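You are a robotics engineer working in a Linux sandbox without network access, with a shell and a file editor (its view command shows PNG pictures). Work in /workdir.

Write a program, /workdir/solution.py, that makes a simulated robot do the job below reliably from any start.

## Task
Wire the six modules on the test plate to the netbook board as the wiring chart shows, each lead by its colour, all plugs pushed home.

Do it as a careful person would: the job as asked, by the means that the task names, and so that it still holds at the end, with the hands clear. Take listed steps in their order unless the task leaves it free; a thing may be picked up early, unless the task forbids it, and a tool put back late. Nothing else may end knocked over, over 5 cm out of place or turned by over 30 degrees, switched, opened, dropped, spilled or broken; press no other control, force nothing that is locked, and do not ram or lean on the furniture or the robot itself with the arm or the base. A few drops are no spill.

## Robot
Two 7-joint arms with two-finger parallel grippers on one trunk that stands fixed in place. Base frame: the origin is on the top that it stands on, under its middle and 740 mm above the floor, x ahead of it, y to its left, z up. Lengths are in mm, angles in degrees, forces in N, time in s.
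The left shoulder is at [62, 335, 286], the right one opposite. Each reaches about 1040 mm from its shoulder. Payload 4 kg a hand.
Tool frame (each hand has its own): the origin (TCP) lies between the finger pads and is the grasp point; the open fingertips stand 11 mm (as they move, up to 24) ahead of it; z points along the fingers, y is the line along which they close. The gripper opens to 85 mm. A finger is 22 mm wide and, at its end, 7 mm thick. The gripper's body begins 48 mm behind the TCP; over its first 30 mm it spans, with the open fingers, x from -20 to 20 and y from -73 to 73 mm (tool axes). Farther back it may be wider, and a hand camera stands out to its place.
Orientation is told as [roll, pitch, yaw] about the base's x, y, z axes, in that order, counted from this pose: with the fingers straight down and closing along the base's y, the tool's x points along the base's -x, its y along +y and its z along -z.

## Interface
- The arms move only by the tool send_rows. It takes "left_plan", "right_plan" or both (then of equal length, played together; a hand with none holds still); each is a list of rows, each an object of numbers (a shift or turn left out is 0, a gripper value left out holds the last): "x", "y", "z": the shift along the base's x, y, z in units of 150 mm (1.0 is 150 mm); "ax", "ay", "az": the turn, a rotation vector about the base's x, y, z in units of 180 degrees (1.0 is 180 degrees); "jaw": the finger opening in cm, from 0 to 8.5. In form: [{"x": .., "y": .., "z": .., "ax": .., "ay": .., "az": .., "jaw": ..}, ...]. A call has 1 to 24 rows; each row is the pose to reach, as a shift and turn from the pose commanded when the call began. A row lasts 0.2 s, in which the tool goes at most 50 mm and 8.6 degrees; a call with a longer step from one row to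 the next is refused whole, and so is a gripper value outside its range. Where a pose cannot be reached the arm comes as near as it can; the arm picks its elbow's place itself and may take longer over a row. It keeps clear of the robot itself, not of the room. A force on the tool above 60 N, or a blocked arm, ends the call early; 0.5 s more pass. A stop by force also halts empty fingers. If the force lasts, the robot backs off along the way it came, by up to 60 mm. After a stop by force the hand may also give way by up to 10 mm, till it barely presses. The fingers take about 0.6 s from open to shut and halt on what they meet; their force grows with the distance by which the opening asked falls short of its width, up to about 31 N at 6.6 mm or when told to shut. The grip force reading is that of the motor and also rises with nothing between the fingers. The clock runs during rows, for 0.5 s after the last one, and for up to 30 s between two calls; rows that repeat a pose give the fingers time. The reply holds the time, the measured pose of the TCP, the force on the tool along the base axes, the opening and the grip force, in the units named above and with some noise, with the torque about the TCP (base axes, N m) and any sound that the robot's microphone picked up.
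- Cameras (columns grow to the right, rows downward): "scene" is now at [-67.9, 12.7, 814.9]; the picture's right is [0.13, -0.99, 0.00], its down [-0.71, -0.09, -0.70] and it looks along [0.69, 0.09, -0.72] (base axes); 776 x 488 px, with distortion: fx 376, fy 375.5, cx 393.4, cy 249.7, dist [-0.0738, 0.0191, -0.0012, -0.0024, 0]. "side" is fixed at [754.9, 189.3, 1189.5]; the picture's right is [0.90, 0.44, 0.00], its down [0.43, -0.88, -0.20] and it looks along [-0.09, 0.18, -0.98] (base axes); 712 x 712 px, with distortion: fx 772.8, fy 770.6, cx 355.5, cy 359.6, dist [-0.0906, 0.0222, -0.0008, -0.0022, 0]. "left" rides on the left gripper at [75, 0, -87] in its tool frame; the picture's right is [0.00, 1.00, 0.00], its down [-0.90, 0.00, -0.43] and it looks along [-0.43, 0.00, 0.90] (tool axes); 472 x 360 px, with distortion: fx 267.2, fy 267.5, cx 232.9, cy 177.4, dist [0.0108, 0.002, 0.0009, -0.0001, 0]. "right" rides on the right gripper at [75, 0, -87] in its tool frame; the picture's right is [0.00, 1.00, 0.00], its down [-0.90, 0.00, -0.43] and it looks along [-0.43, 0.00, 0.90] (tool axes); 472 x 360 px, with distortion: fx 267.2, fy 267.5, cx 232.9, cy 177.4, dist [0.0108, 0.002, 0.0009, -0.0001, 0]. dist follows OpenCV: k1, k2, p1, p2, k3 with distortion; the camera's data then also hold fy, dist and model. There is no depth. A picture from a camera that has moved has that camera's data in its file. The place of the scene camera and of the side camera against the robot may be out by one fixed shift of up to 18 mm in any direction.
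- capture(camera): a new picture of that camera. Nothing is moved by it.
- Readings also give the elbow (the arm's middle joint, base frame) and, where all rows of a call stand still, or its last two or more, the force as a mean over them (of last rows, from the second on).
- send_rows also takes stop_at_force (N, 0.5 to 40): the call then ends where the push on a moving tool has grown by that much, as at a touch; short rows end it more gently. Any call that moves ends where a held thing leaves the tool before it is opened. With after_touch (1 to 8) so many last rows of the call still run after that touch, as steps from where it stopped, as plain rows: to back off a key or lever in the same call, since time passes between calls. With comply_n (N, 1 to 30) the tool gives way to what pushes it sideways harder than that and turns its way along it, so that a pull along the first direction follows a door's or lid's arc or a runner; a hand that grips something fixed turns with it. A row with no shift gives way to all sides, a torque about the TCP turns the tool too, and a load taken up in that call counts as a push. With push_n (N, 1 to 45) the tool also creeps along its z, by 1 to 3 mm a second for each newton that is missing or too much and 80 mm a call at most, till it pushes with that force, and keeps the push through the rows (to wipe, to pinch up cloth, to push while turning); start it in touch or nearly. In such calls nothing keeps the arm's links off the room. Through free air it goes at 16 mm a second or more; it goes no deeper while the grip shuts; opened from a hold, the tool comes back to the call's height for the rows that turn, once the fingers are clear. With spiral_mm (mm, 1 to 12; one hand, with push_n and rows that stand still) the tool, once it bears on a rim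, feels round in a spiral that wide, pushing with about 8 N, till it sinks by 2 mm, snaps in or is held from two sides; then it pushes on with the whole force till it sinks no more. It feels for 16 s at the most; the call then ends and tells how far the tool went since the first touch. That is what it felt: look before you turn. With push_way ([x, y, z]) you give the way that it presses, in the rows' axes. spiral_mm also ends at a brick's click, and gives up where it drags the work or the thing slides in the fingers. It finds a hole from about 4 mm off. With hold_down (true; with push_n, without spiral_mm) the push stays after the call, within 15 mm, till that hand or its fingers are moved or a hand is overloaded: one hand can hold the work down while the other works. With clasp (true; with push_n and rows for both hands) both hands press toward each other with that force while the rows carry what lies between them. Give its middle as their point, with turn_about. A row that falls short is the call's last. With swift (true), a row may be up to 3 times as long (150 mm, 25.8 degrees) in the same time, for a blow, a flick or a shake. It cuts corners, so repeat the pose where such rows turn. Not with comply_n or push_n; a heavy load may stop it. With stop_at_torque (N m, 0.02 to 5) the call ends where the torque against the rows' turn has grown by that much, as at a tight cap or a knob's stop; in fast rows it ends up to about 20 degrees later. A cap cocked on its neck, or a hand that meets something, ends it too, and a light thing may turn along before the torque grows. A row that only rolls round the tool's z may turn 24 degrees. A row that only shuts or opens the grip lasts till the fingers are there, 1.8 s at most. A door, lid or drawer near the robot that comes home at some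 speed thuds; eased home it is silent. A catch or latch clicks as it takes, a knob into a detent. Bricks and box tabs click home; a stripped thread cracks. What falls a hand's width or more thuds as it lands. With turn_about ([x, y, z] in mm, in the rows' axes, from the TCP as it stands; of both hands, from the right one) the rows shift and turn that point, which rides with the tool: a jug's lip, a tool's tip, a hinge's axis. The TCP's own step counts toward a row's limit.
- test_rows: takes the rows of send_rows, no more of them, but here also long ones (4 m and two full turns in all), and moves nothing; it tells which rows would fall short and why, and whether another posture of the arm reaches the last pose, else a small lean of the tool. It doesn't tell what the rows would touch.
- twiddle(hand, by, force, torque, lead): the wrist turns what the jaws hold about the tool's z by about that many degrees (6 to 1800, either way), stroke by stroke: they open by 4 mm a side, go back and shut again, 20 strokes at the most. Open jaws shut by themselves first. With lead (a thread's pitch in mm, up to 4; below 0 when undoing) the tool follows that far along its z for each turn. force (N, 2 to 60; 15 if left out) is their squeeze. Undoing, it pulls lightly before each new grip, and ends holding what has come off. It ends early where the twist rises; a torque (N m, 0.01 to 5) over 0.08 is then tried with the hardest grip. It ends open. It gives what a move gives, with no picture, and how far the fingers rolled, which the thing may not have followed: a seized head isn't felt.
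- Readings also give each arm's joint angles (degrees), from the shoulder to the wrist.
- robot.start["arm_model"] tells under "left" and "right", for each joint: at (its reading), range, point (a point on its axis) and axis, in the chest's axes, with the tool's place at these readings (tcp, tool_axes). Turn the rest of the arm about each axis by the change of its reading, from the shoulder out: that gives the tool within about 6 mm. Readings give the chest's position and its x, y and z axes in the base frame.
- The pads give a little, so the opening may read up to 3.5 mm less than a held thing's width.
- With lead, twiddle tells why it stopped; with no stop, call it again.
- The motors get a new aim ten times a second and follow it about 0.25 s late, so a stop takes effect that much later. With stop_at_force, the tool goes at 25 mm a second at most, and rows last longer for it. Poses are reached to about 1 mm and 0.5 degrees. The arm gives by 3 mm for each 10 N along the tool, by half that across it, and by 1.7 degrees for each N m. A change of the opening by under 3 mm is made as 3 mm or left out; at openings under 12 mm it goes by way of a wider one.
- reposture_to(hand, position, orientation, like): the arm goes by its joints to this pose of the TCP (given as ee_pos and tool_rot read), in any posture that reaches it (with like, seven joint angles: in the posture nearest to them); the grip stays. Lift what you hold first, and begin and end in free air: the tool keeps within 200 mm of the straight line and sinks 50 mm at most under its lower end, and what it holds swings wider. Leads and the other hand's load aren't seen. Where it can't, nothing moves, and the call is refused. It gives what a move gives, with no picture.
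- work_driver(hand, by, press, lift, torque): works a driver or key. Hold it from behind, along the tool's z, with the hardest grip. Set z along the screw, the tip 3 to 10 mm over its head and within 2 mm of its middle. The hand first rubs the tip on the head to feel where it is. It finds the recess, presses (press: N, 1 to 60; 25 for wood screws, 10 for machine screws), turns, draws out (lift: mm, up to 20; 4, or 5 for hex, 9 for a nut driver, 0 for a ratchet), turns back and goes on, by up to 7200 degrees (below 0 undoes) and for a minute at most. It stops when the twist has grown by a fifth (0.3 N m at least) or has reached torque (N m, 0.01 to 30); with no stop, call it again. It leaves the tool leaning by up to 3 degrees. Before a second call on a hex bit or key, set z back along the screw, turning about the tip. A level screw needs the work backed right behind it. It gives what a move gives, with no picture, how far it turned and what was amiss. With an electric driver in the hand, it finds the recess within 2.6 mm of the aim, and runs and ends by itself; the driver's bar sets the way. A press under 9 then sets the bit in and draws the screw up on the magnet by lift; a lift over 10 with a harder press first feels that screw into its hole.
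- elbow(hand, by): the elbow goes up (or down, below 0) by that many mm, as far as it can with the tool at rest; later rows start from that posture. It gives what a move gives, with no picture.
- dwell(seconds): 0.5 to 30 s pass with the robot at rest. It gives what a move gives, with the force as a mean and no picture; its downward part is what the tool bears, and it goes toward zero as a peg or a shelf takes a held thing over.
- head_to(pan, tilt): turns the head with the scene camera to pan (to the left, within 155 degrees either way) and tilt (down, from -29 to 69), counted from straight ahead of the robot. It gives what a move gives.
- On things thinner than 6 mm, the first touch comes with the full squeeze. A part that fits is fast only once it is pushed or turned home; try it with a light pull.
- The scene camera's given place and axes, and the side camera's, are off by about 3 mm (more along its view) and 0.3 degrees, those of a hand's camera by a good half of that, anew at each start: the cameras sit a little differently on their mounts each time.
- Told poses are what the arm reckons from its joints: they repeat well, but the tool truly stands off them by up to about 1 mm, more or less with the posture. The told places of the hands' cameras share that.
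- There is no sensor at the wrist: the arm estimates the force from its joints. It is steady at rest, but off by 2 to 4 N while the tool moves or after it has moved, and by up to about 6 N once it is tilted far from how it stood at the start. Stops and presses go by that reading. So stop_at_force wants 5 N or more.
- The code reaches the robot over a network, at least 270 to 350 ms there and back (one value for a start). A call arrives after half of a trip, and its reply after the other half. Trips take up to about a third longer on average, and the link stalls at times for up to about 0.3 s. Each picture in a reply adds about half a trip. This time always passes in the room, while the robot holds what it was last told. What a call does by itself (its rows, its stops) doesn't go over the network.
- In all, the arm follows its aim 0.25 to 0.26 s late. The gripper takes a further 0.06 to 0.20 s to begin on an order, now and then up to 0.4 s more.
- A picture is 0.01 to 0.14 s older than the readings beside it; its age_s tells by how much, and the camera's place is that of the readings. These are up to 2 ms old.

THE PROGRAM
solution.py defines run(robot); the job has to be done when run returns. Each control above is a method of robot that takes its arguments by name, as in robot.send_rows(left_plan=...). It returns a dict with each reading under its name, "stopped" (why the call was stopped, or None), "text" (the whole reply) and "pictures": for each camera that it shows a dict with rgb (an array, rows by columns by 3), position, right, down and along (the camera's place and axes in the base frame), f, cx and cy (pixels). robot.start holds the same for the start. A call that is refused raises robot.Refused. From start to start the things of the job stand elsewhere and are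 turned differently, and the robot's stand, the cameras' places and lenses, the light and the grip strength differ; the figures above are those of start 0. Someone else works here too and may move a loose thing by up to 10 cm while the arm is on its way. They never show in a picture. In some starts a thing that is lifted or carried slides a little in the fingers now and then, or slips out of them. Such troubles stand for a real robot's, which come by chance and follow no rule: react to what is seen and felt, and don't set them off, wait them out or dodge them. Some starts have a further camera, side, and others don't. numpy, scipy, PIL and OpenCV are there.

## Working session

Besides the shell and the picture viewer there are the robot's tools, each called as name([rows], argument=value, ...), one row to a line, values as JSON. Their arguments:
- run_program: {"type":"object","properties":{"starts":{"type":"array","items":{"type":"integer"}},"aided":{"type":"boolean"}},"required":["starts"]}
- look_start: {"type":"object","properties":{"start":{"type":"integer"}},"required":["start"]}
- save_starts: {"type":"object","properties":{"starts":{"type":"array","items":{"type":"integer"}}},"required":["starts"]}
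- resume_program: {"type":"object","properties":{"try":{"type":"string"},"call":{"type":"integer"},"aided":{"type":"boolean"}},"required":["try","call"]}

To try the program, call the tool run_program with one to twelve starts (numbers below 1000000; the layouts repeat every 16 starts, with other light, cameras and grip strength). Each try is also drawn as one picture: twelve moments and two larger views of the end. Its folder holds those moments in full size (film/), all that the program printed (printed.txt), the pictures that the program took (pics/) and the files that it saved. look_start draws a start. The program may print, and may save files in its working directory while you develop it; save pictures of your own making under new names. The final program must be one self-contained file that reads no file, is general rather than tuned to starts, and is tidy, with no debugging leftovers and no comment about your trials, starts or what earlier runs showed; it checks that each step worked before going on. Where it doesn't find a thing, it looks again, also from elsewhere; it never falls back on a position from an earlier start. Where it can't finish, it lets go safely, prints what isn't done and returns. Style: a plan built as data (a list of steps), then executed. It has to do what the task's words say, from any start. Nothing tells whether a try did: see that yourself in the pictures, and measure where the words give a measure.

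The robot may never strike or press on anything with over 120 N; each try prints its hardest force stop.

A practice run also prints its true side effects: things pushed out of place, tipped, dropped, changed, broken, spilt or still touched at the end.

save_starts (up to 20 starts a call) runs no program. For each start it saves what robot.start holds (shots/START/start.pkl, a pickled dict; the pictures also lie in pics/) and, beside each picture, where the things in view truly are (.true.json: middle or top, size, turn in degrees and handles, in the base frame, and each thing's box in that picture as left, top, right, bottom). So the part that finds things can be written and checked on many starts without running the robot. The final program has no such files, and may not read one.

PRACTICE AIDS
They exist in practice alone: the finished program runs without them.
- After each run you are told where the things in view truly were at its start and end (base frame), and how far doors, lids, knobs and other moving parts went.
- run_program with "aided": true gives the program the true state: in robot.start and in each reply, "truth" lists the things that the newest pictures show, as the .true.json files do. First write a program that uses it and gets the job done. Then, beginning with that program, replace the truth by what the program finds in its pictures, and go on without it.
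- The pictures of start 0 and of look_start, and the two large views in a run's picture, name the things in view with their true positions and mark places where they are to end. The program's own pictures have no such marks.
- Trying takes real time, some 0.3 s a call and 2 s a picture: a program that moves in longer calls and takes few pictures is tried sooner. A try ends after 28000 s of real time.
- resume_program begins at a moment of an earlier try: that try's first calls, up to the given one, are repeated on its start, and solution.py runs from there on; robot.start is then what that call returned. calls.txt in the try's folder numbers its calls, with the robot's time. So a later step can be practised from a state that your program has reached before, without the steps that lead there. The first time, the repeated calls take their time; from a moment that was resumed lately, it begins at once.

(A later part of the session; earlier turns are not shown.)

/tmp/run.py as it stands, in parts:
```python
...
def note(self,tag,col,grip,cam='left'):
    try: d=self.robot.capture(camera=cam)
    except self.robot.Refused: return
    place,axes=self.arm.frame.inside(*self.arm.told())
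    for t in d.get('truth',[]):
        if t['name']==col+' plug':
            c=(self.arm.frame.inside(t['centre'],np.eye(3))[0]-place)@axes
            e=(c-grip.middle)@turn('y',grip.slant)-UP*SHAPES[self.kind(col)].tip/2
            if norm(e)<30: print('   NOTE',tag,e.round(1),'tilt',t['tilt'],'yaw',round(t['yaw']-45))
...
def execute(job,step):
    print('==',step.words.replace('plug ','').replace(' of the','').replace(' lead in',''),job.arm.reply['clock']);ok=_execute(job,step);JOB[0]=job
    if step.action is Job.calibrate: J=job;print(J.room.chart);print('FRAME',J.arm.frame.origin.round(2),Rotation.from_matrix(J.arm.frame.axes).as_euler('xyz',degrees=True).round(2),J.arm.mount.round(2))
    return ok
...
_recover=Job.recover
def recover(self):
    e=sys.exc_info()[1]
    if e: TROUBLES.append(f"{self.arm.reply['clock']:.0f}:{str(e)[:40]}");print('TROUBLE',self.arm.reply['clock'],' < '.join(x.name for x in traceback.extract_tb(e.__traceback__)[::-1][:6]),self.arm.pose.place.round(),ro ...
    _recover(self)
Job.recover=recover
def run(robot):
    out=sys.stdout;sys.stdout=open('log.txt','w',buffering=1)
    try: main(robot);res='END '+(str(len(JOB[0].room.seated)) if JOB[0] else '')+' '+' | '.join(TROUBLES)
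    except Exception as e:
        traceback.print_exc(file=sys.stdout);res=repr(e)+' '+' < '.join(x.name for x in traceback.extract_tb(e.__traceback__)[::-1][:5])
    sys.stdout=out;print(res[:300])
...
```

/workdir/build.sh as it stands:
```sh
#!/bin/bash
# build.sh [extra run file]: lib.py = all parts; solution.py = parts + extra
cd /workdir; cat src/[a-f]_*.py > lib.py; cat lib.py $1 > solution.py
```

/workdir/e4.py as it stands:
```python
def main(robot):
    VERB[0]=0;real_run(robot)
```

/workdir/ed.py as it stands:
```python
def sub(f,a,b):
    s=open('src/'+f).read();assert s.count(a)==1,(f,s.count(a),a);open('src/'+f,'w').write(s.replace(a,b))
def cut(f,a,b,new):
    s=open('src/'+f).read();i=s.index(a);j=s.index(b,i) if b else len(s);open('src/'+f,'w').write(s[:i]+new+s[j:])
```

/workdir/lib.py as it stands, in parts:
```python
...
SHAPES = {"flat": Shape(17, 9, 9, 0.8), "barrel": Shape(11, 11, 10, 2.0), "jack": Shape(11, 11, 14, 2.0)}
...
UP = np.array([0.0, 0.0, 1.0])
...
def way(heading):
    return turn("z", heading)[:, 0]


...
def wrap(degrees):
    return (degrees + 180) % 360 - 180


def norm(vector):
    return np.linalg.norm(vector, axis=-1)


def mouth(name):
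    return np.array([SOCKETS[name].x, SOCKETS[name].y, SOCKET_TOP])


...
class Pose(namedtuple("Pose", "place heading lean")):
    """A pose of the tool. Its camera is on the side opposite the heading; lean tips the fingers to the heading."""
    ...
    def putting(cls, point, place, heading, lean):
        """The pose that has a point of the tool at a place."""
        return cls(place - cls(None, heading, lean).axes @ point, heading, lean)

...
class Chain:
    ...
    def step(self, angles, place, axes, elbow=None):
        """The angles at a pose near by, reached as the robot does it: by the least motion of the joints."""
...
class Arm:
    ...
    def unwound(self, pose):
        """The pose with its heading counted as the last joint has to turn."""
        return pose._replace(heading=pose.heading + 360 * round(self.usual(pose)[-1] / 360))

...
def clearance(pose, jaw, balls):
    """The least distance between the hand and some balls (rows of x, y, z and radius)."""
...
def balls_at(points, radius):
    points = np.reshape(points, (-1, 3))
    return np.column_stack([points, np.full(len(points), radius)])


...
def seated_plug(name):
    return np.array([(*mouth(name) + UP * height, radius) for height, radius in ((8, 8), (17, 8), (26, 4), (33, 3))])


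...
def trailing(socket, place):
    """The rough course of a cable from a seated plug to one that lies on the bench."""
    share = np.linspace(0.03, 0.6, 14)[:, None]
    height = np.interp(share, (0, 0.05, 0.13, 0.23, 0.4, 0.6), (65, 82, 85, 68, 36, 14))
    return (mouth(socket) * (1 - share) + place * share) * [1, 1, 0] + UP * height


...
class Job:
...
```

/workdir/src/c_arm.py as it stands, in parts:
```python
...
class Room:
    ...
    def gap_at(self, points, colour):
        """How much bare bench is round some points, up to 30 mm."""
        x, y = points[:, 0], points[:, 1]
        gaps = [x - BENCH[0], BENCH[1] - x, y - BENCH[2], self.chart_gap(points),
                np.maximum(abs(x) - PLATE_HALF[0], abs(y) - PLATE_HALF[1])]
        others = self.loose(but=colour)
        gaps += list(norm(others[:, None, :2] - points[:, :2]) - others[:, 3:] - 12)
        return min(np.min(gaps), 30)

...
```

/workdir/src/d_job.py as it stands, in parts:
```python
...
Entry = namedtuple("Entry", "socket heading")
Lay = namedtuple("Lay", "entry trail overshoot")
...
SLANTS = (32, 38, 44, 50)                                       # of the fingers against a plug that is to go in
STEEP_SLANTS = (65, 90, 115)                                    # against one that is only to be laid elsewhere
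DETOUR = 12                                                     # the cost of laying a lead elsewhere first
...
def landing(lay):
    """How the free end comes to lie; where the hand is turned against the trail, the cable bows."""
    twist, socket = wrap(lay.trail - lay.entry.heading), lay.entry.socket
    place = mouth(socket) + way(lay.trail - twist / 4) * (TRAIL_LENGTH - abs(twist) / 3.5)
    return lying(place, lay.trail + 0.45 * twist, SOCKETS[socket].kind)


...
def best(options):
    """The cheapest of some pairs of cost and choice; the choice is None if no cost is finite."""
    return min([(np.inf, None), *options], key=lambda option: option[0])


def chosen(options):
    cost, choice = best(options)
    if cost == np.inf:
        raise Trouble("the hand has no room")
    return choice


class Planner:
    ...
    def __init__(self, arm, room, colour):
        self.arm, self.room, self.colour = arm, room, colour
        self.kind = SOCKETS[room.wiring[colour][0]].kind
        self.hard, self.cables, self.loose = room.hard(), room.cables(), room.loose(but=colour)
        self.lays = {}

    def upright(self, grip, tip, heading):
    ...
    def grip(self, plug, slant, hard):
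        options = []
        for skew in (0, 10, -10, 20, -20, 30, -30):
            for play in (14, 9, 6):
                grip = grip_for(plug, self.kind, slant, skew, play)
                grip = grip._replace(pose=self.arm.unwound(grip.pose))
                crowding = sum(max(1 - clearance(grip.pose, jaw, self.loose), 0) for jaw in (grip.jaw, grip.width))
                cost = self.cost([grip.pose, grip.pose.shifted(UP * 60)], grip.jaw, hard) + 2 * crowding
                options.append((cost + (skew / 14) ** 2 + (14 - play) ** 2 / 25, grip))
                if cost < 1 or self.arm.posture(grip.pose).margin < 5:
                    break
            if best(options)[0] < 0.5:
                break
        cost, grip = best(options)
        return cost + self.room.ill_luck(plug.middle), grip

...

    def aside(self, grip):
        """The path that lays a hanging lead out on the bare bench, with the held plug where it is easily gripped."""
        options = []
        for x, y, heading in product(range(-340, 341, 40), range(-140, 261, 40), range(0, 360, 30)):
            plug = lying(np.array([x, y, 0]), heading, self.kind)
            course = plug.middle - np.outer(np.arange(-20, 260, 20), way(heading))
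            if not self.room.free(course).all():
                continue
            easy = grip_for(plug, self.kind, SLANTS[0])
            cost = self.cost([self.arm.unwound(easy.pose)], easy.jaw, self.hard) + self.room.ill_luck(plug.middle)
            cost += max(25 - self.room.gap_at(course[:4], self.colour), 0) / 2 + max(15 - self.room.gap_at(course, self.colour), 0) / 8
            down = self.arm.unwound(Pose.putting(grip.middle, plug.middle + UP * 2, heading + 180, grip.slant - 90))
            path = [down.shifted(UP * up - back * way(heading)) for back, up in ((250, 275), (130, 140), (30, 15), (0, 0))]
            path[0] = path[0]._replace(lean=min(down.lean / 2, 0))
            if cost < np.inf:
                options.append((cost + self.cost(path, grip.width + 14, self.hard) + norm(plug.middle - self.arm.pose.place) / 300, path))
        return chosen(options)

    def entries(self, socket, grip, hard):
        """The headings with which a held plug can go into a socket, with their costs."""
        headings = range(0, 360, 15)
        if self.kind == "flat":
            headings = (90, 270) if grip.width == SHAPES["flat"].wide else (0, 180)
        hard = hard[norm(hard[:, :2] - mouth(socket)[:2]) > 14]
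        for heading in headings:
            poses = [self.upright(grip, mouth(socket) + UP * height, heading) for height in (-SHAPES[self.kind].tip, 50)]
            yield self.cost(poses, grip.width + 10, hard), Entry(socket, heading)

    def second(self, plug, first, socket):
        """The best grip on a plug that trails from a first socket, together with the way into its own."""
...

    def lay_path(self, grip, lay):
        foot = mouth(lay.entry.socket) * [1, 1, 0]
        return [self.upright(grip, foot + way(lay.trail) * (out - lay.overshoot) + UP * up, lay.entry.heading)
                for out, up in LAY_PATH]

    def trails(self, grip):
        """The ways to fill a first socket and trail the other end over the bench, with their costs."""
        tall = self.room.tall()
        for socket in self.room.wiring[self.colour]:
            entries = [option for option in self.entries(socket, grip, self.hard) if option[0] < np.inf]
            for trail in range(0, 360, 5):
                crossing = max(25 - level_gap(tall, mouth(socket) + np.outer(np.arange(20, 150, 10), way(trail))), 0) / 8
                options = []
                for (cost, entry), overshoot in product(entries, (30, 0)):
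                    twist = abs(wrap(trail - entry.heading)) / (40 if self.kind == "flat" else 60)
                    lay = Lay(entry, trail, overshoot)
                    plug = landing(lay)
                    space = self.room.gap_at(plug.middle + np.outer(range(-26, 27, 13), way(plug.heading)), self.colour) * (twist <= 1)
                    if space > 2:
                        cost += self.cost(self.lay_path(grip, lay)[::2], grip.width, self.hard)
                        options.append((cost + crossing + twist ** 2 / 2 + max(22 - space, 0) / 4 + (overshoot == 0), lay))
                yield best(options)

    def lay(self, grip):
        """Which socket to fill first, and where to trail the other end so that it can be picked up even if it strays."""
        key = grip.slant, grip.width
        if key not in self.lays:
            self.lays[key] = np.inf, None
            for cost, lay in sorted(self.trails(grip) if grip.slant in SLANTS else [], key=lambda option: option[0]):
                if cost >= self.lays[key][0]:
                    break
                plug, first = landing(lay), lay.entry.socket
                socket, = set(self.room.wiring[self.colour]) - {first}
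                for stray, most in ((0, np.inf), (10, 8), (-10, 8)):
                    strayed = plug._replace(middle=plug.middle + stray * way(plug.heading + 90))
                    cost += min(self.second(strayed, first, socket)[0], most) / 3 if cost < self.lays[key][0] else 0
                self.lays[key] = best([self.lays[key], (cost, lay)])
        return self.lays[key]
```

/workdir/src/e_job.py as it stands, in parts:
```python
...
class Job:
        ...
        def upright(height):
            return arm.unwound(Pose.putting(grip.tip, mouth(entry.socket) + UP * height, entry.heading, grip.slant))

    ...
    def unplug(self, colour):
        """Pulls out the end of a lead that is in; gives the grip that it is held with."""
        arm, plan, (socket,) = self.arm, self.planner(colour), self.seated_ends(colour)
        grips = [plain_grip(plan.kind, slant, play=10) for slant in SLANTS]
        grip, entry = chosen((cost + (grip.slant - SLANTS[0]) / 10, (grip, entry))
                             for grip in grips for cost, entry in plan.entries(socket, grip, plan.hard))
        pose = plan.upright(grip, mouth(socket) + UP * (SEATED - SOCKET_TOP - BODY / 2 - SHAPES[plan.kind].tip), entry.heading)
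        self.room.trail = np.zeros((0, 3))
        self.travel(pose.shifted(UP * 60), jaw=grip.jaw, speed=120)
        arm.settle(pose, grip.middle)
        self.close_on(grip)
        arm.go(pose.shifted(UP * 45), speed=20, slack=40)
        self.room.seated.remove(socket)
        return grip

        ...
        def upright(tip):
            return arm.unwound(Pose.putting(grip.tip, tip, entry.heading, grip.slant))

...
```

```bash
cat /tmp/s1 /tmp/s2
```

```text
0 ok 454s cpu 301 [] 
4 ok 447s cpu 303 [] 
```

```bash
cd /workdir && kill -- -6340; python3 - <<'E'
from ed import *
cut('d_job.py','                options = []\n                for (cost, entry), overshoot','    def lay(self','''                options = []
                for cost, entry in entries:
                    twist = abs(wrap(trail - entry.heading)) / (40 if self.kind == "flat" else 60)
                    space = self.space(landing(Lay(entry, trail, 0))) if twist <= 1 else 0
                    cost += crossing + twist ** 2 / 2 + max(22 - space, 0) / 4
                    options += [(cost + (overshoot == 0), Lay(entry, trail, overshoot)) for overshoot in (30, 0) if space > 2]
                yield cheapest(options, lambda lay: self.cost(self.lay_path(grip, lay)[::2], grip.width, self.hard))

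    def space(self, plug):
        return self.room.gap_at(plug.middle + np.outer(range(-26, 27, 13), way(plug.heading)), self.colour)

''')
cut('d_job.py','        key = grip.slant, grip.width',None,'''        def picking_up(lay):
            plug, first = landing(lay), lay.entry.socket
            socket, = set(self.room.wiring[self.colour]) - {first}
            cost = self.second(plug, first, socket)[0]
            strays = [plug._replace(middle=plug.middle + side * way(plug.heading + 90)) for side in (10, -10) if cost < np.inf]
            return cost + sum(np.clip(self.second(stray, first, socket)[0] - cost, 0, 6) for stray in strays) / 3

        key = grip.slant, grip.width
        if key not in self.lays:
            self.lays[key] = cheapest(self.trails(grip) if grip.slant in SLANTS else [], picking_up)
        return self.lays[key]
''')
sub('d_job.py','def chosen(options):','''def cheapest(options, surcharge):
    """Like best, with a further cost for each choice that is worked out only where it can matter."""
    found = np.inf, None
    for cost, choice in sorted(options, key=lambda option: option[0]):
        if cost < found[0] - 0.2:
            found = best([found, (cost + surcharge(choice), choice)])
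    return found


def chosen(options):''')
cut('d_job.py','        options = []\n        for slant in SLANTS + STEEP','    def aside(','''        grips = [(cost + (slant - SLANTS[0]) / 10, grip)
                 for slant in SLANTS + STEEP_SLANTS for cost, grip in [self.grip(plug, slant, self.hard)]]
        return cheapest(grips, lambda grip: min(self.lay(grip)[0], DETOUR))

''')
sub('c_arm.py','''        gaps += list(norm(others[:, None, :2] - points[:, :2]) - others[:, 3:] - 12)
        return min(np.min(gaps), 30)''','''        return (norm(others[:, None, :2] - points[:, :2]) - others[:, 3:] - 12).min(initial=min(np.min(gaps), 30))''')
E
./build.sh /dev/null; export OMP_NUM_THREADS=1; timeout 500 python3 -m cProfile -o /tmp/prof sim.py 1 0; python3 -c "
import pstats;pstats.Stats('/tmp/prof').sort_stats('cumtime').print_stats(32)" | cut -c1-130 | tail -36
```

```text
0 ok 454s cpu 445 [] 

   ncalls  tottime  percall  cumtime  percall filename:lineno(function)
    512/1    0.010    0.000  445.853  445.853 {built-in method builtins.exec}
        1    0.001    0.001  445.853  445.853 sim.py:1(<module>)
        1    0.001    0.001  445.100  445.100 sim.py:25(one)
  7420/30    0.036    0.000  427.513   14.250 /workdir/lib.py:971(cheapest)
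       65    0.000    0.000  427.512    6.577 /workdir/lib.py:1097(lay)
     1648    0.166    0.000  409.882    0.249 /workdir/lib.py:1061(second)
      596    0.019    0.000  407.217    0.683 /workdir/lib.py:1099(picking_up)
        6    0.001    0.000  382.013   63.669 /workdir/lib.py:1435(first_end)
       18    0.001    0.000  319.267   17.737 /workdir/lib.py:1027(first)
       53    0.000    0.000  317.509    5.991 /workdir/lib.py:1031(<lambda>)
52516/32155    0.204    0.000  315.598    0.010 /workdir/lib.py:966(best)
   165367    1.550    0.000  299.559    0.002 /workdir/lib.py:1000(cost)
460980/177040    0.527    0.000  273.879    0.002 {built-in method builtins.sum}
     1636    0.020    0.000  269.175    0.165 /workdir/lib.py:1104(<genexpr>)
   105319    0.577    0.000  240.951    0.002 /workdir/lib.py:1068(<genexpr>)
3217089/2502523    2.368    0.000  235.588    0.000 {built-in method builtins.min}
   106549    2.095    0.000  217.830    0.002 /workdir/lib.py:1051(entries)
   361180    1.150    0.000  197.814    0.001 /workdir/lib.py:1006(<genexpr>)
     6718    1.369    0.000  168.861    0.025 /workdir/lib.py:1011(grip)
       18    0.000    0.000  168.111    9.340 /workdir/lib.py:1439(<genexpr>)
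   618395   58.047    0.000  148.488    0.000 /workdir/lib.py:733(clearance)
   772835   32.064    0.000  139.265    0.000 /workdir/lib.py:566(usual)
   245085    8.565    0.000   97.138    0.000 /workdir/lib.py:852(room_for)
   392473    2.461    0.000   76.634    0.000 /workdir/lib.py:582(posture)
   380362    1.441    0.000   75.310    0.000 /workdir/lib.py:562(unwound)
  7510752   73.284    0.000   73.284    0.000 {method 'reduce' of 'numpy.ufunc' objects}
   318556    0.697    0.000   73.135    0.000 /workdir/lib.py:996(upright)
        6    0.000    0.000   59.095    9.849 /workdir/lib.py:1419(seat_first)
  2392974   13.275    0.000   56.659    0.000 /workdir/lib.py:452(axes)
  3556145    5.407    0.000   55.376    0.000 /workdir/lib.py:82(norm)
      110    0.000    0.000   53.674    0.488 {built-in method builtins.next}
```

```bash
cd /workdir && python3 - <<'E'
from ed import *
cut('d_job.py','    def entries(self','    def lay_path','''    def entries(self, socket, grip):
        """The headings with which a held plug can go into a socket, with their costs."""
        return self.entries_for(socket, grip.slant, grip.width, tuple(grip.tip.round(1)))

    @lru_cache
    def entries_for(self, socket, slant, width, tip):
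        headings = range(0, 360, 15)
        if self.kind == "flat":
            headings = (90, 270) if width == SHAPES["flat"].wide else (0, 180)
        hard = np.vstack([self.hard, *map(seated_plug, self.room.wiring[self.colour])])
        hard = hard[norm(hard[:, :2] - mouth(socket)[:2]) > 14]
        options = []
        for heading in headings:
            poses = [self.arm.unwound(Pose.putting(np.array(tip), mouth(socket) + UP * height, heading, slant))
                     for height in (-SHAPES[self.kind].tip, 50)]
            options.append((self.cost(poses, width + 10, hard), Entry(socket, heading)))
        return [option for option in options if option[0] < np.inf]

    def second(self, plug, first, socket):
        """The best grip on a plug that trails from a first socket, together with the way into its own."""
        options, hard = [], np.vstack([self.hard, seated_plug(first)])
        for slant in SLANTS[1:] + SLANTS[:1]:
            slant_cost = max((slant - SLANTS[1]) / 20, (SLANTS[1] - slant) / 3)
            grip_cost, grip = self.grip(plug, slant, hard) if slant_cost < best(options)[0] else (np.inf, None)
            if grip_cost < np.inf:
                grip_cost += max(8 - clearance(grip.pose, grip.jaw, balls_at(trailing(first, plug.middle), 2)), 0) / 6
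                cost, entry = cheapest(self.entries(socket, grip), lambda entry: abs(
                    self.upright(grip, mouth(socket), entry.heading).heading - grip.pose.heading) / 200)
                options.append((slant_cost + grip_cost + cost, (grip, entry)))
        return best(options)

''')
sub('d_job.py','''        hard = np.vstack([self.hard, *map(seated_plug, self.room.wiring[self.colour])])
''','''        hard = np.vstack([self.hard, *map(seated_plug, beside)])
''')
sub('d_job.py','''    def entries(self, socket, grip):
        """The headings with which a held plug can go into a socket, with their costs."""
        return self.entries_for(socket, grip.slant, grip.width, tuple(grip.tip.round(1)))''','''    def entries(self, socket, grip, *beside):
        """The headings with which a held plug can go into a socket, beside plugs yet to come, with their costs."""
        return self.entries_for(socket, grip.slant, grip.width, tuple(grip.tip.round(1)), beside)''')
sub('d_job.py','slant, width, tip):','slant, width, tip, beside):')
sub('d_job.py','cheapest(self.entries(socket, grip), lambda','cheapest(self.entries(socket, grip, first), lambda')
sub('d_job.py','''            entries = [option for option in self.entries(socket, grip, self.hard) if option[0] < np.inf]
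''','')
sub('d_job.py','for cost, entry in entries:','for cost, entry in self.entries(socket, grip):')
sub('e_job.py','plan.entries(socket, grip, plan.hard)','plan.entries(socket, grip)')
cut('d_job.py','    def lay(self',None,'''    @lru_cache(maxsize=None)
    def picking_up(self, lay):
        """What it will cost to take up the trailed end and put it in, even if it strays a little."""
        plug, first = landing(lay), lay.entry.socket
        socket, = set(self.room.wiring[self.colour]) - {first}
        cost = self.second(plug, first, socket)[0]
        strays = [plug._replace(middle=plug.middle + side * way(plug.heading + 90)) for side in (10, -10) if cost < np.inf]
        return cost + sum(np.clip(self.second(stray, first, socket)[0] - cost, 0, 6) for stray in strays) / 3

    def lay(self, grip):
        """Which socket to fill first, and where to trail the other end."""
        return cheapest(self.trails(grip) if grip.slant in SLANTS else [], self.picking_up)
''')
sub('d_job.py','        self.lays = {}\n','')
sub('d_job.py','@lru_cache(maxsize=None)','@lru_cache(512)')
E
./build.sh /dev/null; export OMP_NUM_THREADS=1; timeout 500 python3 -m cProfile -o /tmp/prof sim.py 1 0; python3 -c "
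import pstats;pstats.Stats('/tmp/prof').sort_stats('cumtime').print_stats(22)" | cut -c1-130 | tail -22
```

```text
0 ok 454s cpu 136 [] 
        1    0.001    0.001  135.856  135.856 sim.py:25(one)
 11649/64    0.071    0.000  117.892    1.842 /workdir/lib.py:971(cheapest)
       65    0.000    0.000  117.879    1.814 /workdir/lib.py:1112(lay)
        6    0.001    0.000  104.967   17.495 /workdir/lib.py:1440(first_end)
     1123    0.105    0.000   96.484    0.086 /workdir/lib.py:1068(second)
      413    0.013    0.000   94.908    0.230 /workdir/lib.py:1103(picking_up)
     3894    0.782    0.000   90.694    0.023 /workdir/lib.py:1010(grip)
    40035    0.404    0.000   79.949    0.002 /workdir/lib.py:999(cost)
       18    0.002    0.000   75.656    4.203 /workdir/lib.py:1026(first)
       53    0.000    0.000   73.890    1.394 /workdir/lib.py:1030(<lambda>)
882627/699820    0.723    0.000   63.184    0.000 {built-in method builtins.min}
154212/76192    0.201    0.000   62.012    0.001 {built-in method builtins.sum}
     1111    0.011    0.000   59.189    0.053 /workdir/lib.py:1110(<genexpr>)
    93899    0.305    0.000   53.631    0.001 /workdir/lib.py:1005(<genexpr>)
   202388   17.298    0.000   43.125    0.000 /workdir/lib.py:733(clearance)
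38784/25660    0.076    0.000   40.509    0.002 /workdir/lib.py:966(best)
       18    0.000    0.000   39.519    2.195 /workdir/lib.py:1444(<genexpr>)
   182722    8.039    0.000   34.727    0.000 /workdir/lib.py:566(usual)
    67010    2.513    0.000   27.868    0.000 /workdir/lib.py:852(room_for)
        6    0.000    0.000   25.544    4.257 /workdir/lib.py:1424(seat_first)
```

```bash
cd /workdir && python3 - <<'E'
s=open('e4.py').read()
s=s.replace("    _recover(self)\n","""    if e:
        a=self.arm;pickle.dump(dict(reply={k:v for k,v in a.reply.items() if k!='pictures'},aim=a.aim,pose=tuple(a.pose),frame=(a.frame.origin,a.frame.axes),jaw=a.jaw,mount=a.mount,room=self.room.__dict__,move=MOVE[:],model=self.robot.start['arm_model'],chest=self.robot.start['chest position']),open(f"trouble_{a.reply['clock']:.0f}.pkl",'wb'))
    _recover(self)
""")
s=s.replace("Job.recover=recover\n","""Job.recover=recover
MOVE=[];_move=Job.move
def move(self,target,choices,*a,**k):
    MOVE[:]=[tuple(target),[[tuple(p) for p in c] for c in choices]];_move(self,target,choices,*a,**k)
Job.move=move
""")
s=s.replace("print('==',step.words.replace('plug ','').replace(' of the','').replace(' lead in',''),","print('==',step.words,")
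open('e4.py','w').write(s)
s=open('dev.py').read()
s=s.replace("    try: d=self.robot.capture(camera=cam)\n","    print('   at',tag,self.arm.reply['clock'],'gap',self.arm.gap)\n    if 'truth' not in self.robot.start: return\n    try: d=self.robot.capture(camera=cam)\n")
open('dev.py','w').write(s)
E
cat dev.py e4.py > /tmp/run.py; ./build.sh /tmp/run.py; python3 -c "import solution"; cp -r src src_031
export OMP_NUM_THREADS=1; nohup python3 sim.py 1 $(seq 0 15) > /tmp/s1 2>&1 &
sleep 1
```

```text
(no output)
```

run_program(starts=[200,201,202,203,204,205,206,207,208,209,210,211])

```text
start 200: the program ran to its end; ended at 58 s after 25 calls; force stops 0; side effects: none; picture: runs/031_start200/film.png
truly, at the start (base frame, mm): white lead middle [741.0, 607.0, 2.0]; white plug middle [853.0, 537.0, 5.0], turned 63.0 degrees; white plug middle [639.0, 689.0, 5.0], turned 50.0 degrees; green lead middle [393.0, 158.0, 2.0]; green plug middle [464.0, 44.0, 6.0], turned 32.0 degrees; green plug middle [321.0, 271.0, 6.0], turned 32.0 degrees; blue lead middle [773.0, 559.0, 3.0]; blue plug middle [882.0, 485.0, 5.0], turned 61.0 degrees; blue plug middle [674.0, 645.0, 6.0], turned 45.0 degrees; yellow lead middle [483.0, 254.0, 2.0]; yellow plug middle [569.0, 155.0, 6.0], turned 41.0 degrees; yellow plug middle [395.0, 353.0, 6.0], turned 41.0 degrees; orange lead middle [433.0, 186.0, 2.0]; orange plug middle [504.0, 76.0, 5.0], turned 33.0 degrees; orange plug middle [360.0, 296.0, 5.0], turned 33.0 degrees; red lead middle [765.0, 663.0, 2.0]
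truly, at the end (base frame, mm): white lead middle [741.0, 607.0, 2.0]; white plug middle [853.0, 537.0, 5.0], turned 63.0 degrees; white plug middle [639.0, 689.0, 5.0], turned 50.0 degrees; green lead middle [393.0, 158.0, 2.0]; green plug middle [464.0, 44.0, 6.0], turned 32.0 degrees; green plug middle [321.0, 271.0, 6.0], turned 32.0 degrees; blue lead middle [773.0, 559.0, 3.0]; blue plug middle [882.0, 485.0, 5.0], turned 61.0 degrees; blue plug middle [674.0, 645.0, 6.0], turned 45.0 degrees; yellow lead middle [483.0, 254.0, 2.0]; yellow plug middle [569.0, 155.0, 6.0], turned 41.0 degrees; yellow plug middle [395.0, 353.0, 6.0], turned 41.0 degrees; orange lead middle [433.0, 186.0, 2.0]; orange plug middle [504.0, 76.0, 5.0], turned 33.0 degrees; orange plug middle [360.0, 296.0, 5.0], turned 33.0 degrees; red lead middle [765.0, 663.0, 2.0]
AttributeError("'list' object has no attribute 'words'") execute < run < main < run

start 201: the program ran to its end; ended at 53 s after 24 calls; force stops 0; side effects: none; picture: runs/031_start201/film.png
truly, at the start (base frame, mm): white lead middle [817.0, 570.0, 2.0]; white plug middle [907.0, 475.0, 5.0], turned 44.0 degrees; white plug middle [719.0, 659.0, 5.0], turned 50.0 degrees; green lead middle [393.0, 270.0, 2.0]; green plug middle [500.0, 190.0, 6.0], turned 52.0 degrees; green plug middle [289.0, 354.0, 6.0], turned 47.0 degrees; blue lead middle [749.0, 596.0, 2.0]; blue plug middle [848.0, 511.0, 5.0], turned 54.0 degrees; blue plug middle [678.0, 703.0, 5.0], turned 20.0 degrees; yellow lead middle [499.0, 224.0, 2.0]; yellow plug middle [588.0, 127.0, 6.0], turned 42.0 degrees; yellow plug middle [410.0, 321.0, 6.0], turned 42.0 degrees; orange lead middle [445.0, 193.0,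 3.0]; orange plug middle [522.0, 87.0, 5.0], turned 36.0 degrees; orange plug middle [372.0, 303.0, 5.0], turned 31.0 degrees; red lead middle [866.0, 622.0, 2.0]
truly, at the end (base frame, mm): white lead middle [817.0, 570.0, 2.0]; white plug middle [907.0, 475.0, 5.0], turned 44.0 degrees; white plug middle [719.0, 659.0, 5.0], turned 50.0 degrees; green lead middle [393.0, 270.0, 2.0]; green plug middle [500.0, 190.0, 6.0], turned 52.0 degrees; green plug middle [289.0, 354.0, 6.0], turned 47.0 degrees; blue lead middle [749.0, 596.0, 2.0]; blue plug middle [848.0, 511.0, 5.0], turned 54.0 degrees; blue plug middle [678.0, 703.0, 5.0], turned 20.0 degrees; yellow lead middle [499.0, 224.0, 2.0]; yellow plug middle [588.0, 127.0, 6.0], turned 42.0 degrees; yellow plug middle [410.0, 321.0, 6.0], turned 42.0 degrees; orange lead middle [445.0, 193.0, 3.0]; orange plug middle [522.0, 87.0, 5.0], turned 36.0 degrees; orange plug middle [372.0, 303.0, 5.0], turned 31.0 degrees; red lead middle [866.0, 622.0, 2.0]
AttributeError("'list' object has no attribute 'words'") execute < run < main < run

start 202: the program ran to its end; ended at 57 s after 25 calls; force stops 0; side effects: none; picture: runs/031_start202/film.png
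truly, at the start (base frame, mm): white lead middle [827.0, 568.0, 2.0]; white plug middle [918.0, 473.0, 5.0], turned 44.0 degrees; white plug middle [735.0, 662.0, 5.0], turned 44.0 degrees; green lead middle [333.0, 262.0, 2.0]; green plug middle [429.0, 168.0, 6.0], turned 46.0 degrees; green plug middle [237.0, 355.0, 6.0], turned 46.0 degrees; blue lead middle [772.0, 565.0, 2.0]; blue plug middle [865.0, 472.0, 5.0], turned 45.0 degrees; blue plug middle [679.0, 657.0, 5.0], turned 45.0 degrees; yellow lead middle [467.0, 261.0, 2.0]; yellow plug middle [569.0, 177.0, 6.0], turned 51.0 degrees; yellow plug middle [365.0, 345.0, 6.0], turned 51.0 degrees; orange lead middle [443.0, 232.0, 2.0]; orange plug middle [540.0, 144.0, 5.0], turned 48.0 degrees; orange plug middle [345.0, 319.0, 5.0], turned 48.0 degrees; red lead middle [753.0, 674.0, 2.0]
truly, at the end (base frame, mm): white lead middle [827.0, 568.0, 2.0]; white plug middle [918.0, 473.0, 5.0], turned 44.0 degrees; white plug middle [735.0, 662.0, 5.0], turned 44.0 degrees; green lead middle [333.0, 262.0, 2.0]; green plug middle [429.0, 168.0, 6.0], turned 46.0 degrees; green plug middle [237.0, 355.0, 6.0], turned 46.0 degrees; blue lead middle [772.0, 565.0, 2.0]; blue plug middle [865.0, 472.0, 5.0], turned 45.0 degrees; blue plug middle [679.0, 657.0, 5.0], turned 45.0 degrees; yellow lead middle [467.0, 261.0, 2.0]; yellow plug middle [569.0, 177.0, 6.0], turned 51.0 degrees; yellow plug middle [365.0, 345.0, 6.0], turned 51.0 degrees; orange lead middle [443.0, 232.0, 2.0]; orange plug middle [540.0, 144.0, 5.0], turned 48.0 degrees; orange plug middle [345.0, 319.0, 5.0], turned 48.0 degrees; red lead middle [753.0, 674.0, 2.0]
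AttributeError("'list' object has no attribute 'words'") execute < run < main < run

start 203: the program ran to its end; ended at 57 s after 25 calls; force stops 0; side effects: none; picture: runs/031_start203/film.png
truly, at the start (base frame, mm): white lead middle [821.0, 557.0, 2.0]; white plug middle [913.0, 463.0, 5.0], turned 45.0 degrees; white plug middle [729.0, 651.0, 5.0], turned 45.0 degrees; green lead middle [388.0, 273.0, 2.0]; green plug middle [463.0, 162.0, 6.0], turned 34.0 degrees; green plug middle [312.0, 384.0, 6.0], turned 34.0 degrees; blue lead middle [766.0, 550.0, 2.0]; blue plug middle [859.0, 457.0, 5.0], turned 45.0 degrees; blue plug middle [673.0, 642.0, 5.0], turned 45.0 degrees; yellow lead middle [454.0, 289.0, 2.0]; yellow plug middle [546.0, 195.0, 6.0], turned 45.0 degrees; yellow plug middle [361.0, 382.0, 6.0], turned 44.0 degrees; orange lead middle [460.0, 209.0, 2.0]; orange plug middle [543.0, 106.0, 5.0], turned 39.0 degrees; orange plug middle [377.0, 310.0, 5.0], turned 39.0 degrees; red lead middle [827.0, 600.0, 2.0]
truly, at the end (base frame, mm): white lead middle [821.0, 557.0, 2.0]; white plug middle [913.0, 463.0, 5.0], turned 45.0 degrees; white plug middle [729.0, 651.0, 5.0], turned 45.0 degrees; green lead middle [388.0, 273.0, 2.0]; green plug middle [463.0, 162.0, 6.0], turned 34.0 degrees; green plug middle [312.0, 384.0, 6.0], turned 34.0 degrees; blue lead middle [766.0, 550.0, 2.0]; blue plug middle [859.0, 457.0, 5.0], turned 45.0 degrees; blue plug middle [673.0, 642.0, 5.0], turned 45.0 degrees; yellow lead middle [454.0, 289.0, 2.0]; yellow plug middle [546.0, 195.0, 6.0], turned 45.0 degrees; yellow plug middle [361.0, 382.0, 6.0], turned 44.0 degrees; orange lead middle [460.0, 209.0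, 2.0]; orange plug middle [543.0, 106.0, 5.0], turned 39.0 degrees; orange plug middle [377.0, 310.0, 5.0], turned 39.0 degrees; red lead middle [827.0, 600.0, 2.0]
AttributeError("'list' object has no attribute 'words'") execute < run < main < run

start 204: the program ran to its end; ended at 56 s after 25 calls; force stops 0; side effects: none; picture: runs/031_start204/film.png
truly, at the start (base frame, mm): white lead middle [815.0, 584.0, 2.0]; white plug middle [915.0, 497.0, 5.0], turned 49.0 degrees; white plug middle [716.0, 670.0, 5.0], turned 49.0 degrees; green lead middle [382.0, 192.0, 2.0]; green plug middle [489.0, 111.0, 6.0], turned 53.0 degrees; green plug middle [275.0, 272.0, 6.0], turned 53.0 degrees; blue lead middle [770.0, 552.0, 2.0]; blue plug middle [856.0, 453.0, 5.0], turned 41.0 degrees; blue plug middle [684.0, 652.0, 5.0], turned 41.0 degrees; yellow lead middle [390.0, 312.0, 2.0]; yellow plug middle [499.0, 237.0, 6.0], turned 55.0 degrees; yellow plug middle [282.0, 387.0, 6.0], turned 55.0 degrees; orange lead middle [492.0, 218.0, 2.0]; orange plug middle [609.0, 158.0, 5.0], turned 63.0 degrees; orange plug middle [375.0, 277.0, 5.0], turned 63.0 degrees; red lead middle [863.0, 627.0, 2.0]
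truly, at the end (base frame, mm): white lead middle [815.0, 584.0, 2.0]; white plug middle [915.0, 497.0, 5.0], turned 49.0 degrees; white plug middle [716.0, 670.0, 5.0], turned 49.0 degrees; green lead middle [382.0, 192.0, 2.0]; green plug middle [489.0, 111.0, 6.0], turned 53.0 degrees; green plug middle [275.0, 272.0, 6.0], turned 53.0 degrees; blue lead middle [770.0, 552.0, 2.0]; blue plug middle [856.0, 453.0, 5.0], turned 41.0 degrees; blue plug middle [684.0, 652.0, 5.0], turned 41.0 degrees; yellow lead middle [390.0, 312.0, 2.0]; yellow plug middle [499.0, 237.0, 6.0], turned 55.0 degrees; yellow plug middle [282.0, 387.0, 6.0], turned 55.0 degrees; orange lead middle [492.0, 218.0, 2.0]; orange plug middle [609.0, 158.0, 5.0], turned 63.0 degrees; orange plug middle [375.0, 277.0, 5.0], turned 63.0 degrees; red lead middle [863.0, 627.0, 2.0]
AttributeError("'list' object has no attribute 'words'") execute < run < main < run

start 205: the program ran to its end; ended at 54 s after 25 calls; force stops 0; side effects: none; picture: runs/031_start205/film.png
truly, at the start (base frame, mm): white lead middle [797.0, 620.0, 2.0]; white plug middle [872.0, 511.0, 5.0], turned 35.0 degrees; white plug middle [723.0, 728.0, 5.0], turned 35.0 degrees; green lead middle [337.0, 238.0, 2.0]; green plug middle [436.0, 148.0, 6.0], turned 48.0 degrees; green plug middle [238.0, 328.0, 6.0], turned 48.0 degrees; blue lead middle [708.0, 638.0, 2.0]; blue plug middle [779.0, 527.0, 5.0], turned 33.0 degrees; blue plug middle [636.0, 748.0, 5.0], turned 33.0 degrees; yellow lead middle [399.0, 270.0, 2.0]; yellow plug middle [513.0, 203.0, 6.0], turned 60.0 degrees; yellow plug middle [285.0, 337.0, 6.0], turned 60.0 degrees; orange lead middle [419.0, 208.0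, 2.0]; orange plug middle [528.0, 134.0, 5.0], turned 56.0 degrees; orange plug middle [310.0, 282.0, 5.0], turned 56.0 degrees; red lead middle [766.0, 691.0, 2.0]
truly, at the end (base frame, mm): white lead middle [797.0, 620.0, 2.0]; white plug middle [872.0, 511.0, 5.0], turned 35.0 degrees; white plug middle [723.0, 728.0, 5.0], turned 35.0 degrees; green lead middle [337.0, 238.0, 2.0]; green plug middle [436.0, 148.0, 6.0], turned 48.0 degrees; green plug middle [238.0, 328.0, 6.0], turned 48.0 degrees; blue lead middle [708.0, 638.0, 2.0]; blue plug middle [779.0, 527.0, 5.0], turned 33.0 degrees; blue plug middle [636.0, 748.0, 5.0], turned 33.0 degrees; yellow lead middle [399.0, 270.0, 2.0]; yellow plug middle [513.0, 203.0, 6.0], turned 60.0 degrees; yellow plug middle [285.0, 337.0, 6.0], turned 60.0 degrees; orange lead middle [419.0, 208.0, 2.0]; orange plug middle [528.0, 134.0, 5.0], turned 56.0 degrees; orange plug middle [310.0, 282.0, 5.0], turned 56.0 degrees; red lead middle [766.0, 691.0, 2.0]
AttributeError("'list' object has no attribute 'words'") execute < run < main < run

start 206: the program ran to its end; ended at 56 s after 25 calls; force stops 0; side effects: none; picture: runs/031_start206/film.png
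truly, at the start (base frame, mm): white lead middle [812.0, 572.0, 2.0]; white plug middle [908.0, 482.0, 5.0], turned 47.0 degrees; white plug middle [715.0, 662.0, 5.0], turned 47.0 degrees; green lead middle [405.0, 165.0, 2.0]; green plug middle [508.0, 79.0, 6.0], turned 50.0 degrees; green plug middle [302.0, 251.0, 6.0], turned 50.0 degrees; blue lead middle [690.0, 640.0, 2.0]; blue plug middle [795.0, 560.0, 5.0], turned 53.0 degrees; blue plug middle [585.0, 720.0, 5.0], turned 53.0 degrees; yellow lead middle [471.0, 253.0, 2.0]; yellow plug middle [569.0, 166.0, 6.0], turned 49.0 degrees; yellow plug middle [372.0, 340.0, 6.0], turned 48.0 degrees; orange lead middle [454.0, 196.0, 2.0]; orange plug middle [539.0, 96.0, 5.0], turned 41.0 degrees; orange plug middle [368.0, 296.0, 5.0], turned 41.0 degrees; red lead middle [797.0, 663.0, 2.0]
truly, at the end (base frame, mm): white lead middle [812.0, 572.0, 2.0]; white plug middle [908.0, 482.0, 5.0], turned 47.0 degrees; white plug middle [715.0, 662.0, 5.0], turned 47.0 degrees; green lead middle [405.0, 165.0, 2.0]; green plug middle [508.0, 79.0, 6.0], turned 50.0 degrees; green plug middle [302.0, 251.0, 6.0], turned 50.0 degrees; blue lead middle [690.0, 640.0, 2.0]; blue plug middle [795.0, 560.0, 5.0], turned 53.0 degrees; blue plug middle [585.0, 720.0, 5.0], turned 53.0 degrees; yellow lead middle [471.0, 253.0, 2.0]; yellow plug middle [569.0, 166.0, 6.0], turned 49.0 degrees; yellow plug middle [372.0, 340.0, 6.0], turned 48.0 degrees; orange lead middle [454.0, 196.0, 2.0]; orange plug middle [539.0, 96.0, 5.0], turned 41.0 degrees; orange plug middle [368.0, 296.0, 5.0], turned 41.0 degrees; red lead middle [797.0, 663.0, 2.0]
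AttributeError("'list' object has no attribute 'words'") execute < run < main < run

start 207: the program ran to its end; ended at 56 s after 25 calls; force stops 0; side effects: none; picture: runs/031_start207/film.png
truly, at the start (base frame, mm): white lead middle [800.0, 583.0, 2.0]; white plug middle [884.0, 482.0, 5.0], turned 37.0 degrees; white plug middle [721.0, 687.0, 5.0], turned 32.0 degrees; green lead middle [387.0, 228.0, 2.0]; green plug middle [482.0, 134.0, 6.0], turned 42.0 degrees; green plug middle [289.0, 319.0, 6.0], turned 44.0 degrees; blue lead middle [737.0, 544.0, 2.0]; blue plug middle [840.0, 462.0, 5.0], turned 52.0 degrees; blue plug middle [633.0, 625.0, 5.0], turned 52.0 degrees; yellow lead middle [447.0, 280.0, 2.0]; yellow plug middle [527.0, 176.0, 6.0], turned 38.0 degrees; yellow plug middle [366.0, 383.0, 6.0], turned 38.0 degrees; orange lead middle [429.0, 182.0, 4.0]; orange plug middle [509.0, 78.0, 5.0], turned 39.0 degrees; orange plug middle [350.0, 287.0, 5.0], turned 37.0 degrees; red lead middle [801.0, 636.0, 3.0]
truly, at the end (base frame, mm): white lead middle [800.0, 583.0, 2.0]; white plug middle [884.0, 482.0, 5.0], turned 37.0 degrees; white plug middle [721.0, 687.0, 5.0], turned 32.0 degrees; green lead middle [387.0, 228.0, 2.0]; green plug middle [482.0, 134.0, 6.0], turned 42.0 degrees; green plug middle [289.0, 319.0, 6.0], turned 44.0 degrees; blue lead middle [737.0, 544.0, 2.0]; blue plug middle [840.0, 462.0, 5.0], turned 52.0 degrees; blue plug middle [633.0, 625.0, 5.0], turned 52.0 degrees; yellow lead middle [447.0, 280.0, 2.0]; yellow plug middle [527.0, 176.0, 6.0], turned 38.0 degrees; yellow plug middle [366.0, 383.0, 6.0], turned 38.0 degrees; orange lead middle [429.0, 182.0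, 4.0]; orange plug middle [509.0, 78.0, 5.0], turned 39.0 degrees; orange plug middle [350.0, 287.0, 5.0], turned 37.0 degrees; red lead middle [801.0, 636.0, 3.0]
AttributeError("'list' object has no attribute 'words'") execute < run < main < run

start 208: the program ran to its end; ended at 55 s after 25 calls; force stops 0; side effects: none; picture: runs/031_start208/film.png
truly, at the start (base frame, mm): white lead middle [824.0, 570.0, 2.0]; white plug middle [904.0, 465.0, 5.0], turned 37.0 degrees; white plug middle [744.0, 674.0, 5.0], turned 37.0 degrees; green lead middle [368.0, 275.0, 2.0]; green plug middle [442.0, 163.0, 6.0], turned 33.0 degrees; green plug middle [295.0, 387.0, 6.0], turned 32.0 degrees; blue lead middle [754.0, 578.0, 2.0]; blue plug middle [854.0, 494.0, 5.0], turned 50.0 degrees; blue plug middle [653.0, 662.0, 5.0], turned 50.0 degrees; yellow lead middle [464.0, 286.0, 2.0]; yellow plug middle [539.0, 178.0, 6.0], turned 35.0 degrees; yellow plug middle [389.0, 394.0, 6.0], turned 35.0 degrees; orange lead middle [423.0, 181.0, 3.0]; orange plug middle [480.0, 63.0, 5.0], turned 28.0 degrees; orange plug middle [380.0, 305.0, 5.0], turned 14.0 degrees; red lead middle [790.0, 663.0, 2.0]
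truly, at the end (base frame, mm): white lead middle [824.0, 570.0, 2.0]; white plug middle [904.0, 465.0, 5.0], turned 37.0 degrees; white plug middle [744.0, 674.0, 5.0], turned 37.0 degrees; green lead middle [368.0, 275.0, 2.0]; green plug middle [442.0, 163.0, 6.0], turned 33.0 degrees; green plug middle [295.0, 387.0, 6.0], turned 32.0 degrees; blue lead middle [754.0, 578.0, 2.0]; blue plug middle [854.0, 494.0, 5.0], turned 50.0 degrees; blue plug middle [653.0, 662.0, 5.0], turned 50.0 degrees; yellow lead middle [464.0, 286.0, 2.0]; yellow plug middle [539.0, 178.0, 6.0], turned 35.0 degrees; yellow plug middle [389.0, 394.0, 6.0], turned 35.0 degrees; orange lead middle [423.0, 181.0, 3.0]; orange plug middle [480.0, 63.0, 5.0], turned 28.0 degrees; orange plug middle [380.0, 305.0, 5.0], turned 14.0 degrees; red lead middle [790.0, 663.0, 2.0]
AttributeError("'list' object has no attribute 'words'") execute < run < main < run

start 209: the program ran to its end; ended at 53 s after 24 calls; force stops 0; side effects: none; picture: runs/031_start209/film.png
truly, at the start (base frame, mm): white lead middle [830.0, 602.0, 2.0]; white plug middle [899.0, 490.0, 5.0], turned 32.0 degrees; white plug middle [760.0, 714.0, 5.0], turned 32.0 degrees; green lead middle [368.0, 246.0, 2.0]; green plug middle [470.0, 159.0, 6.0], turned 50.0 degrees; green plug middle [265.0, 332.0, 6.0], turned 50.0 degrees; blue lead middle [774.0, 559.0, 2.0]; blue plug middle [868.0, 467.0, 5.0], turned 46.0 degrees; blue plug middle [680.0, 650.0, 5.0], turned 46.0 degrees; yellow lead middle [489.0, 249.0, 2.0]; yellow plug middle [578.0, 152.0, 6.0], turned 43.0 degrees; yellow plug middle [399.0, 346.0, 6.0], turned 43.0 degrees; orange lead middle [406.0, 256.0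, 2.0]; orange plug middle [505.0, 169.0, 5.0], turned 49.0 degrees; orange plug middle [306.0, 342.0, 5.0], turned 49.0 degrees; red lead middle [730.0, 660.0, 2.0]
truly, at the end (base frame, mm): white lead middle [830.0, 602.0, 2.0]; white plug middle [899.0, 490.0, 5.0], turned 32.0 degrees; white plug middle [760.0, 714.0, 5.0], turned 32.0 degrees; green lead middle [368.0, 246.0, 2.0]; green plug middle [470.0, 159.0, 6.0], turned 50.0 degrees; green plug middle [265.0, 332.0, 6.0], turned 50.0 degrees; blue lead middle [774.0, 559.0, 2.0]; blue plug middle [868.0, 467.0, 5.0], turned 46.0 degrees; blue plug middle [680.0, 650.0, 5.0], turned 46.0 degrees; yellow lead middle [489.0, 249.0, 2.0]; yellow plug middle [578.0, 152.0, 6.0], turned 43.0 degrees; yellow plug middle [399.0, 346.0, 6.0], turned 43.0 degrees; orange lead middle [406.0, 256.0, 2.0]; orange plug middle [505.0, 169.0, 5.0], turned 49.0 degrees; orange plug middle [306.0, 342.0, 5.0], turned 49.0 degrees; red lead middle [730.0, 660.0, 2.0]
AttributeError("'list' object has no attribute 'words'") execute < run < main < run

start 210: the program ran to its end; ended at 56 s after 25 calls; force stops 0; side effects: none; picture: runs/031_start210/film.png
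truly, at the start (base frame, mm): white lead middle [817.0, 571.0, 2.0]; white plug middle [917.0, 486.0, 5.0], turned 50.0 degrees; white plug middle [716.0, 656.0, 5.0], turned 50.0 degrees; green lead middle [330.0, 245.0, 2.0]; green plug middle [423.0, 148.0, 6.0], turned 44.0 degrees; green plug middle [237.0, 341.0, 6.0], turned 43.0 degrees; blue lead middle [732.0, 568.0, 2.0]; blue plug middle [843.0, 497.0, 5.0], turned 58.0 degrees; blue plug middle [621.0, 638.0, 5.0], turned 58.0 degrees; yellow lead middle [395.0, 295.0, 2.0]; yellow plug middle [505.0, 222.0, 6.0], turned 57.0 degrees; yellow plug middle [284.0, 367.0, 6.0], turned 57.0 degrees; orange lead middle [406.0, 225.0, 2.0]; orange plug middle [514.0, 151.0, 5.0], turned 57.0 degrees; orange plug middle [303.0, 307.0, 5.0], turned 48.0 degrees; red lead middle [840.0, 633.0, 2.0]
truly, at the end (base frame, mm): white lead middle [817.0, 571.0, 2.0]; white plug middle [917.0, 486.0, 5.0], turned 50.0 degrees; white plug middle [716.0, 656.0, 5.0], turned 50.0 degrees; green lead middle [330.0, 245.0, 2.0]; green plug middle [423.0, 148.0, 6.0], turned 44.0 degrees; green plug middle [237.0, 341.0, 6.0], turned 43.0 degrees; blue lead middle [732.0, 568.0, 2.0]; blue plug middle [843.0, 497.0, 5.0], turned 58.0 degrees; blue plug middle [621.0, 638.0, 5.0], turned 58.0 degrees; yellow lead middle [395.0, 295.0, 2.0]; yellow plug middle [505.0, 222.0, 6.0], turned 57.0 degrees; yellow plug middle [284.0, 367.0, 6.0], turned 57.0 degrees; orange lead middle [406.0, 225.0, 2.0]; orange plug middle [514.0, 151.0, 5.0], turned 57.0 degrees; orange plug middle [303.0, 307.0, 5.0], turned 48.0 degrees; red lead middle [840.0, 633.0, 2.0]
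AttributeError("'list' object has no attribute 'words'") execute < run < main < run

start 211: the program ran to its end; ended at 59 s after 25 calls; force stops 0; side effects: none; picture: runs/031_start211/film.png
truly, at the start (base frame, mm): white lead middle [801.0, 580.0, 2.0]; white plug middle [895.0, 488.0, 5.0], turned 46.0 degrees; white plug middle [707.0, 672.0, 5.0], turned 46.0 degrees; green lead middle [383.0, 184.0, 2.0]; green plug middle [474.0, 86.0, 6.0], turned 43.0 degrees; green plug middle [292.0, 282.0, 6.0], turned 43.0 degrees; blue lead middle [710.0, 602.0, 2.0]; blue plug middle [796.0, 502.0, 5.0], turned 41.0 degrees; blue plug middle [624.0, 701.0, 5.0], turned 41.0 degrees; yellow lead middle [433.0, 273.0, 3.0]; yellow plug middle [527.0, 180.0, 6.0], turned 45.0 degrees; yellow plug middle [339.0, 365.0, 6.0], turned 45.0 degrees; orange lead middle [470.0, 225.0, 2.0]; orange plug middle [581.0, 154.0, 5.0], turned 58.0 degrees; orange plug middle [359.0, 295.0, 5.0], turned 58.0 degrees; red lead middle [849.0, 651.0, 2.0]
truly, at the end (base frame, mm): white lead middle [801.0, 580.0, 2.0]; white plug middle [895.0, 488.0, 5.0], turned 46.0 degrees; white plug middle [707.0, 672.0, 5.0], turned 46.0 degrees; green lead middle [383.0, 184.0, 2.0]; green plug middle [474.0, 86.0, 6.0], turned 43.0 degrees; green plug middle [292.0, 282.0, 6.0], turned 43.0 degrees; blue lead middle [710.0, 602.0, 2.0]; blue plug middle [796.0, 502.0, 5.0], turned 41.0 degrees; blue plug middle [624.0, 701.0, 5.0], turned 41.0 degrees; yellow lead middle [433.0, 273.0, 3.0]; yellow plug middle [527.0, 180.0, 6.0], turned 45.0 degrees; yellow plug middle [339.0, 365.0, 6.0], turned 45.0 degrees; orange lead middle [470.0, 225.0,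 2.0]; orange plug middle [581.0, 154.0, 5.0], turned 58.0 degrees; orange plug middle [359.0, 295.0, 5.0], turned 58.0 degrees; red lead middle [849.0, 651.0, 2.0]
AttributeError("'list' object has no attribute 'words'") execute < run < main < run
```

```bash
cd /workdir && head -8 e4.py | cut -c1-150; cat /tmp/s1
```

```text
def main(robot):
    VERB[0]=0;real_run(robot)
0 ok 454s cpu 158 [] 
```

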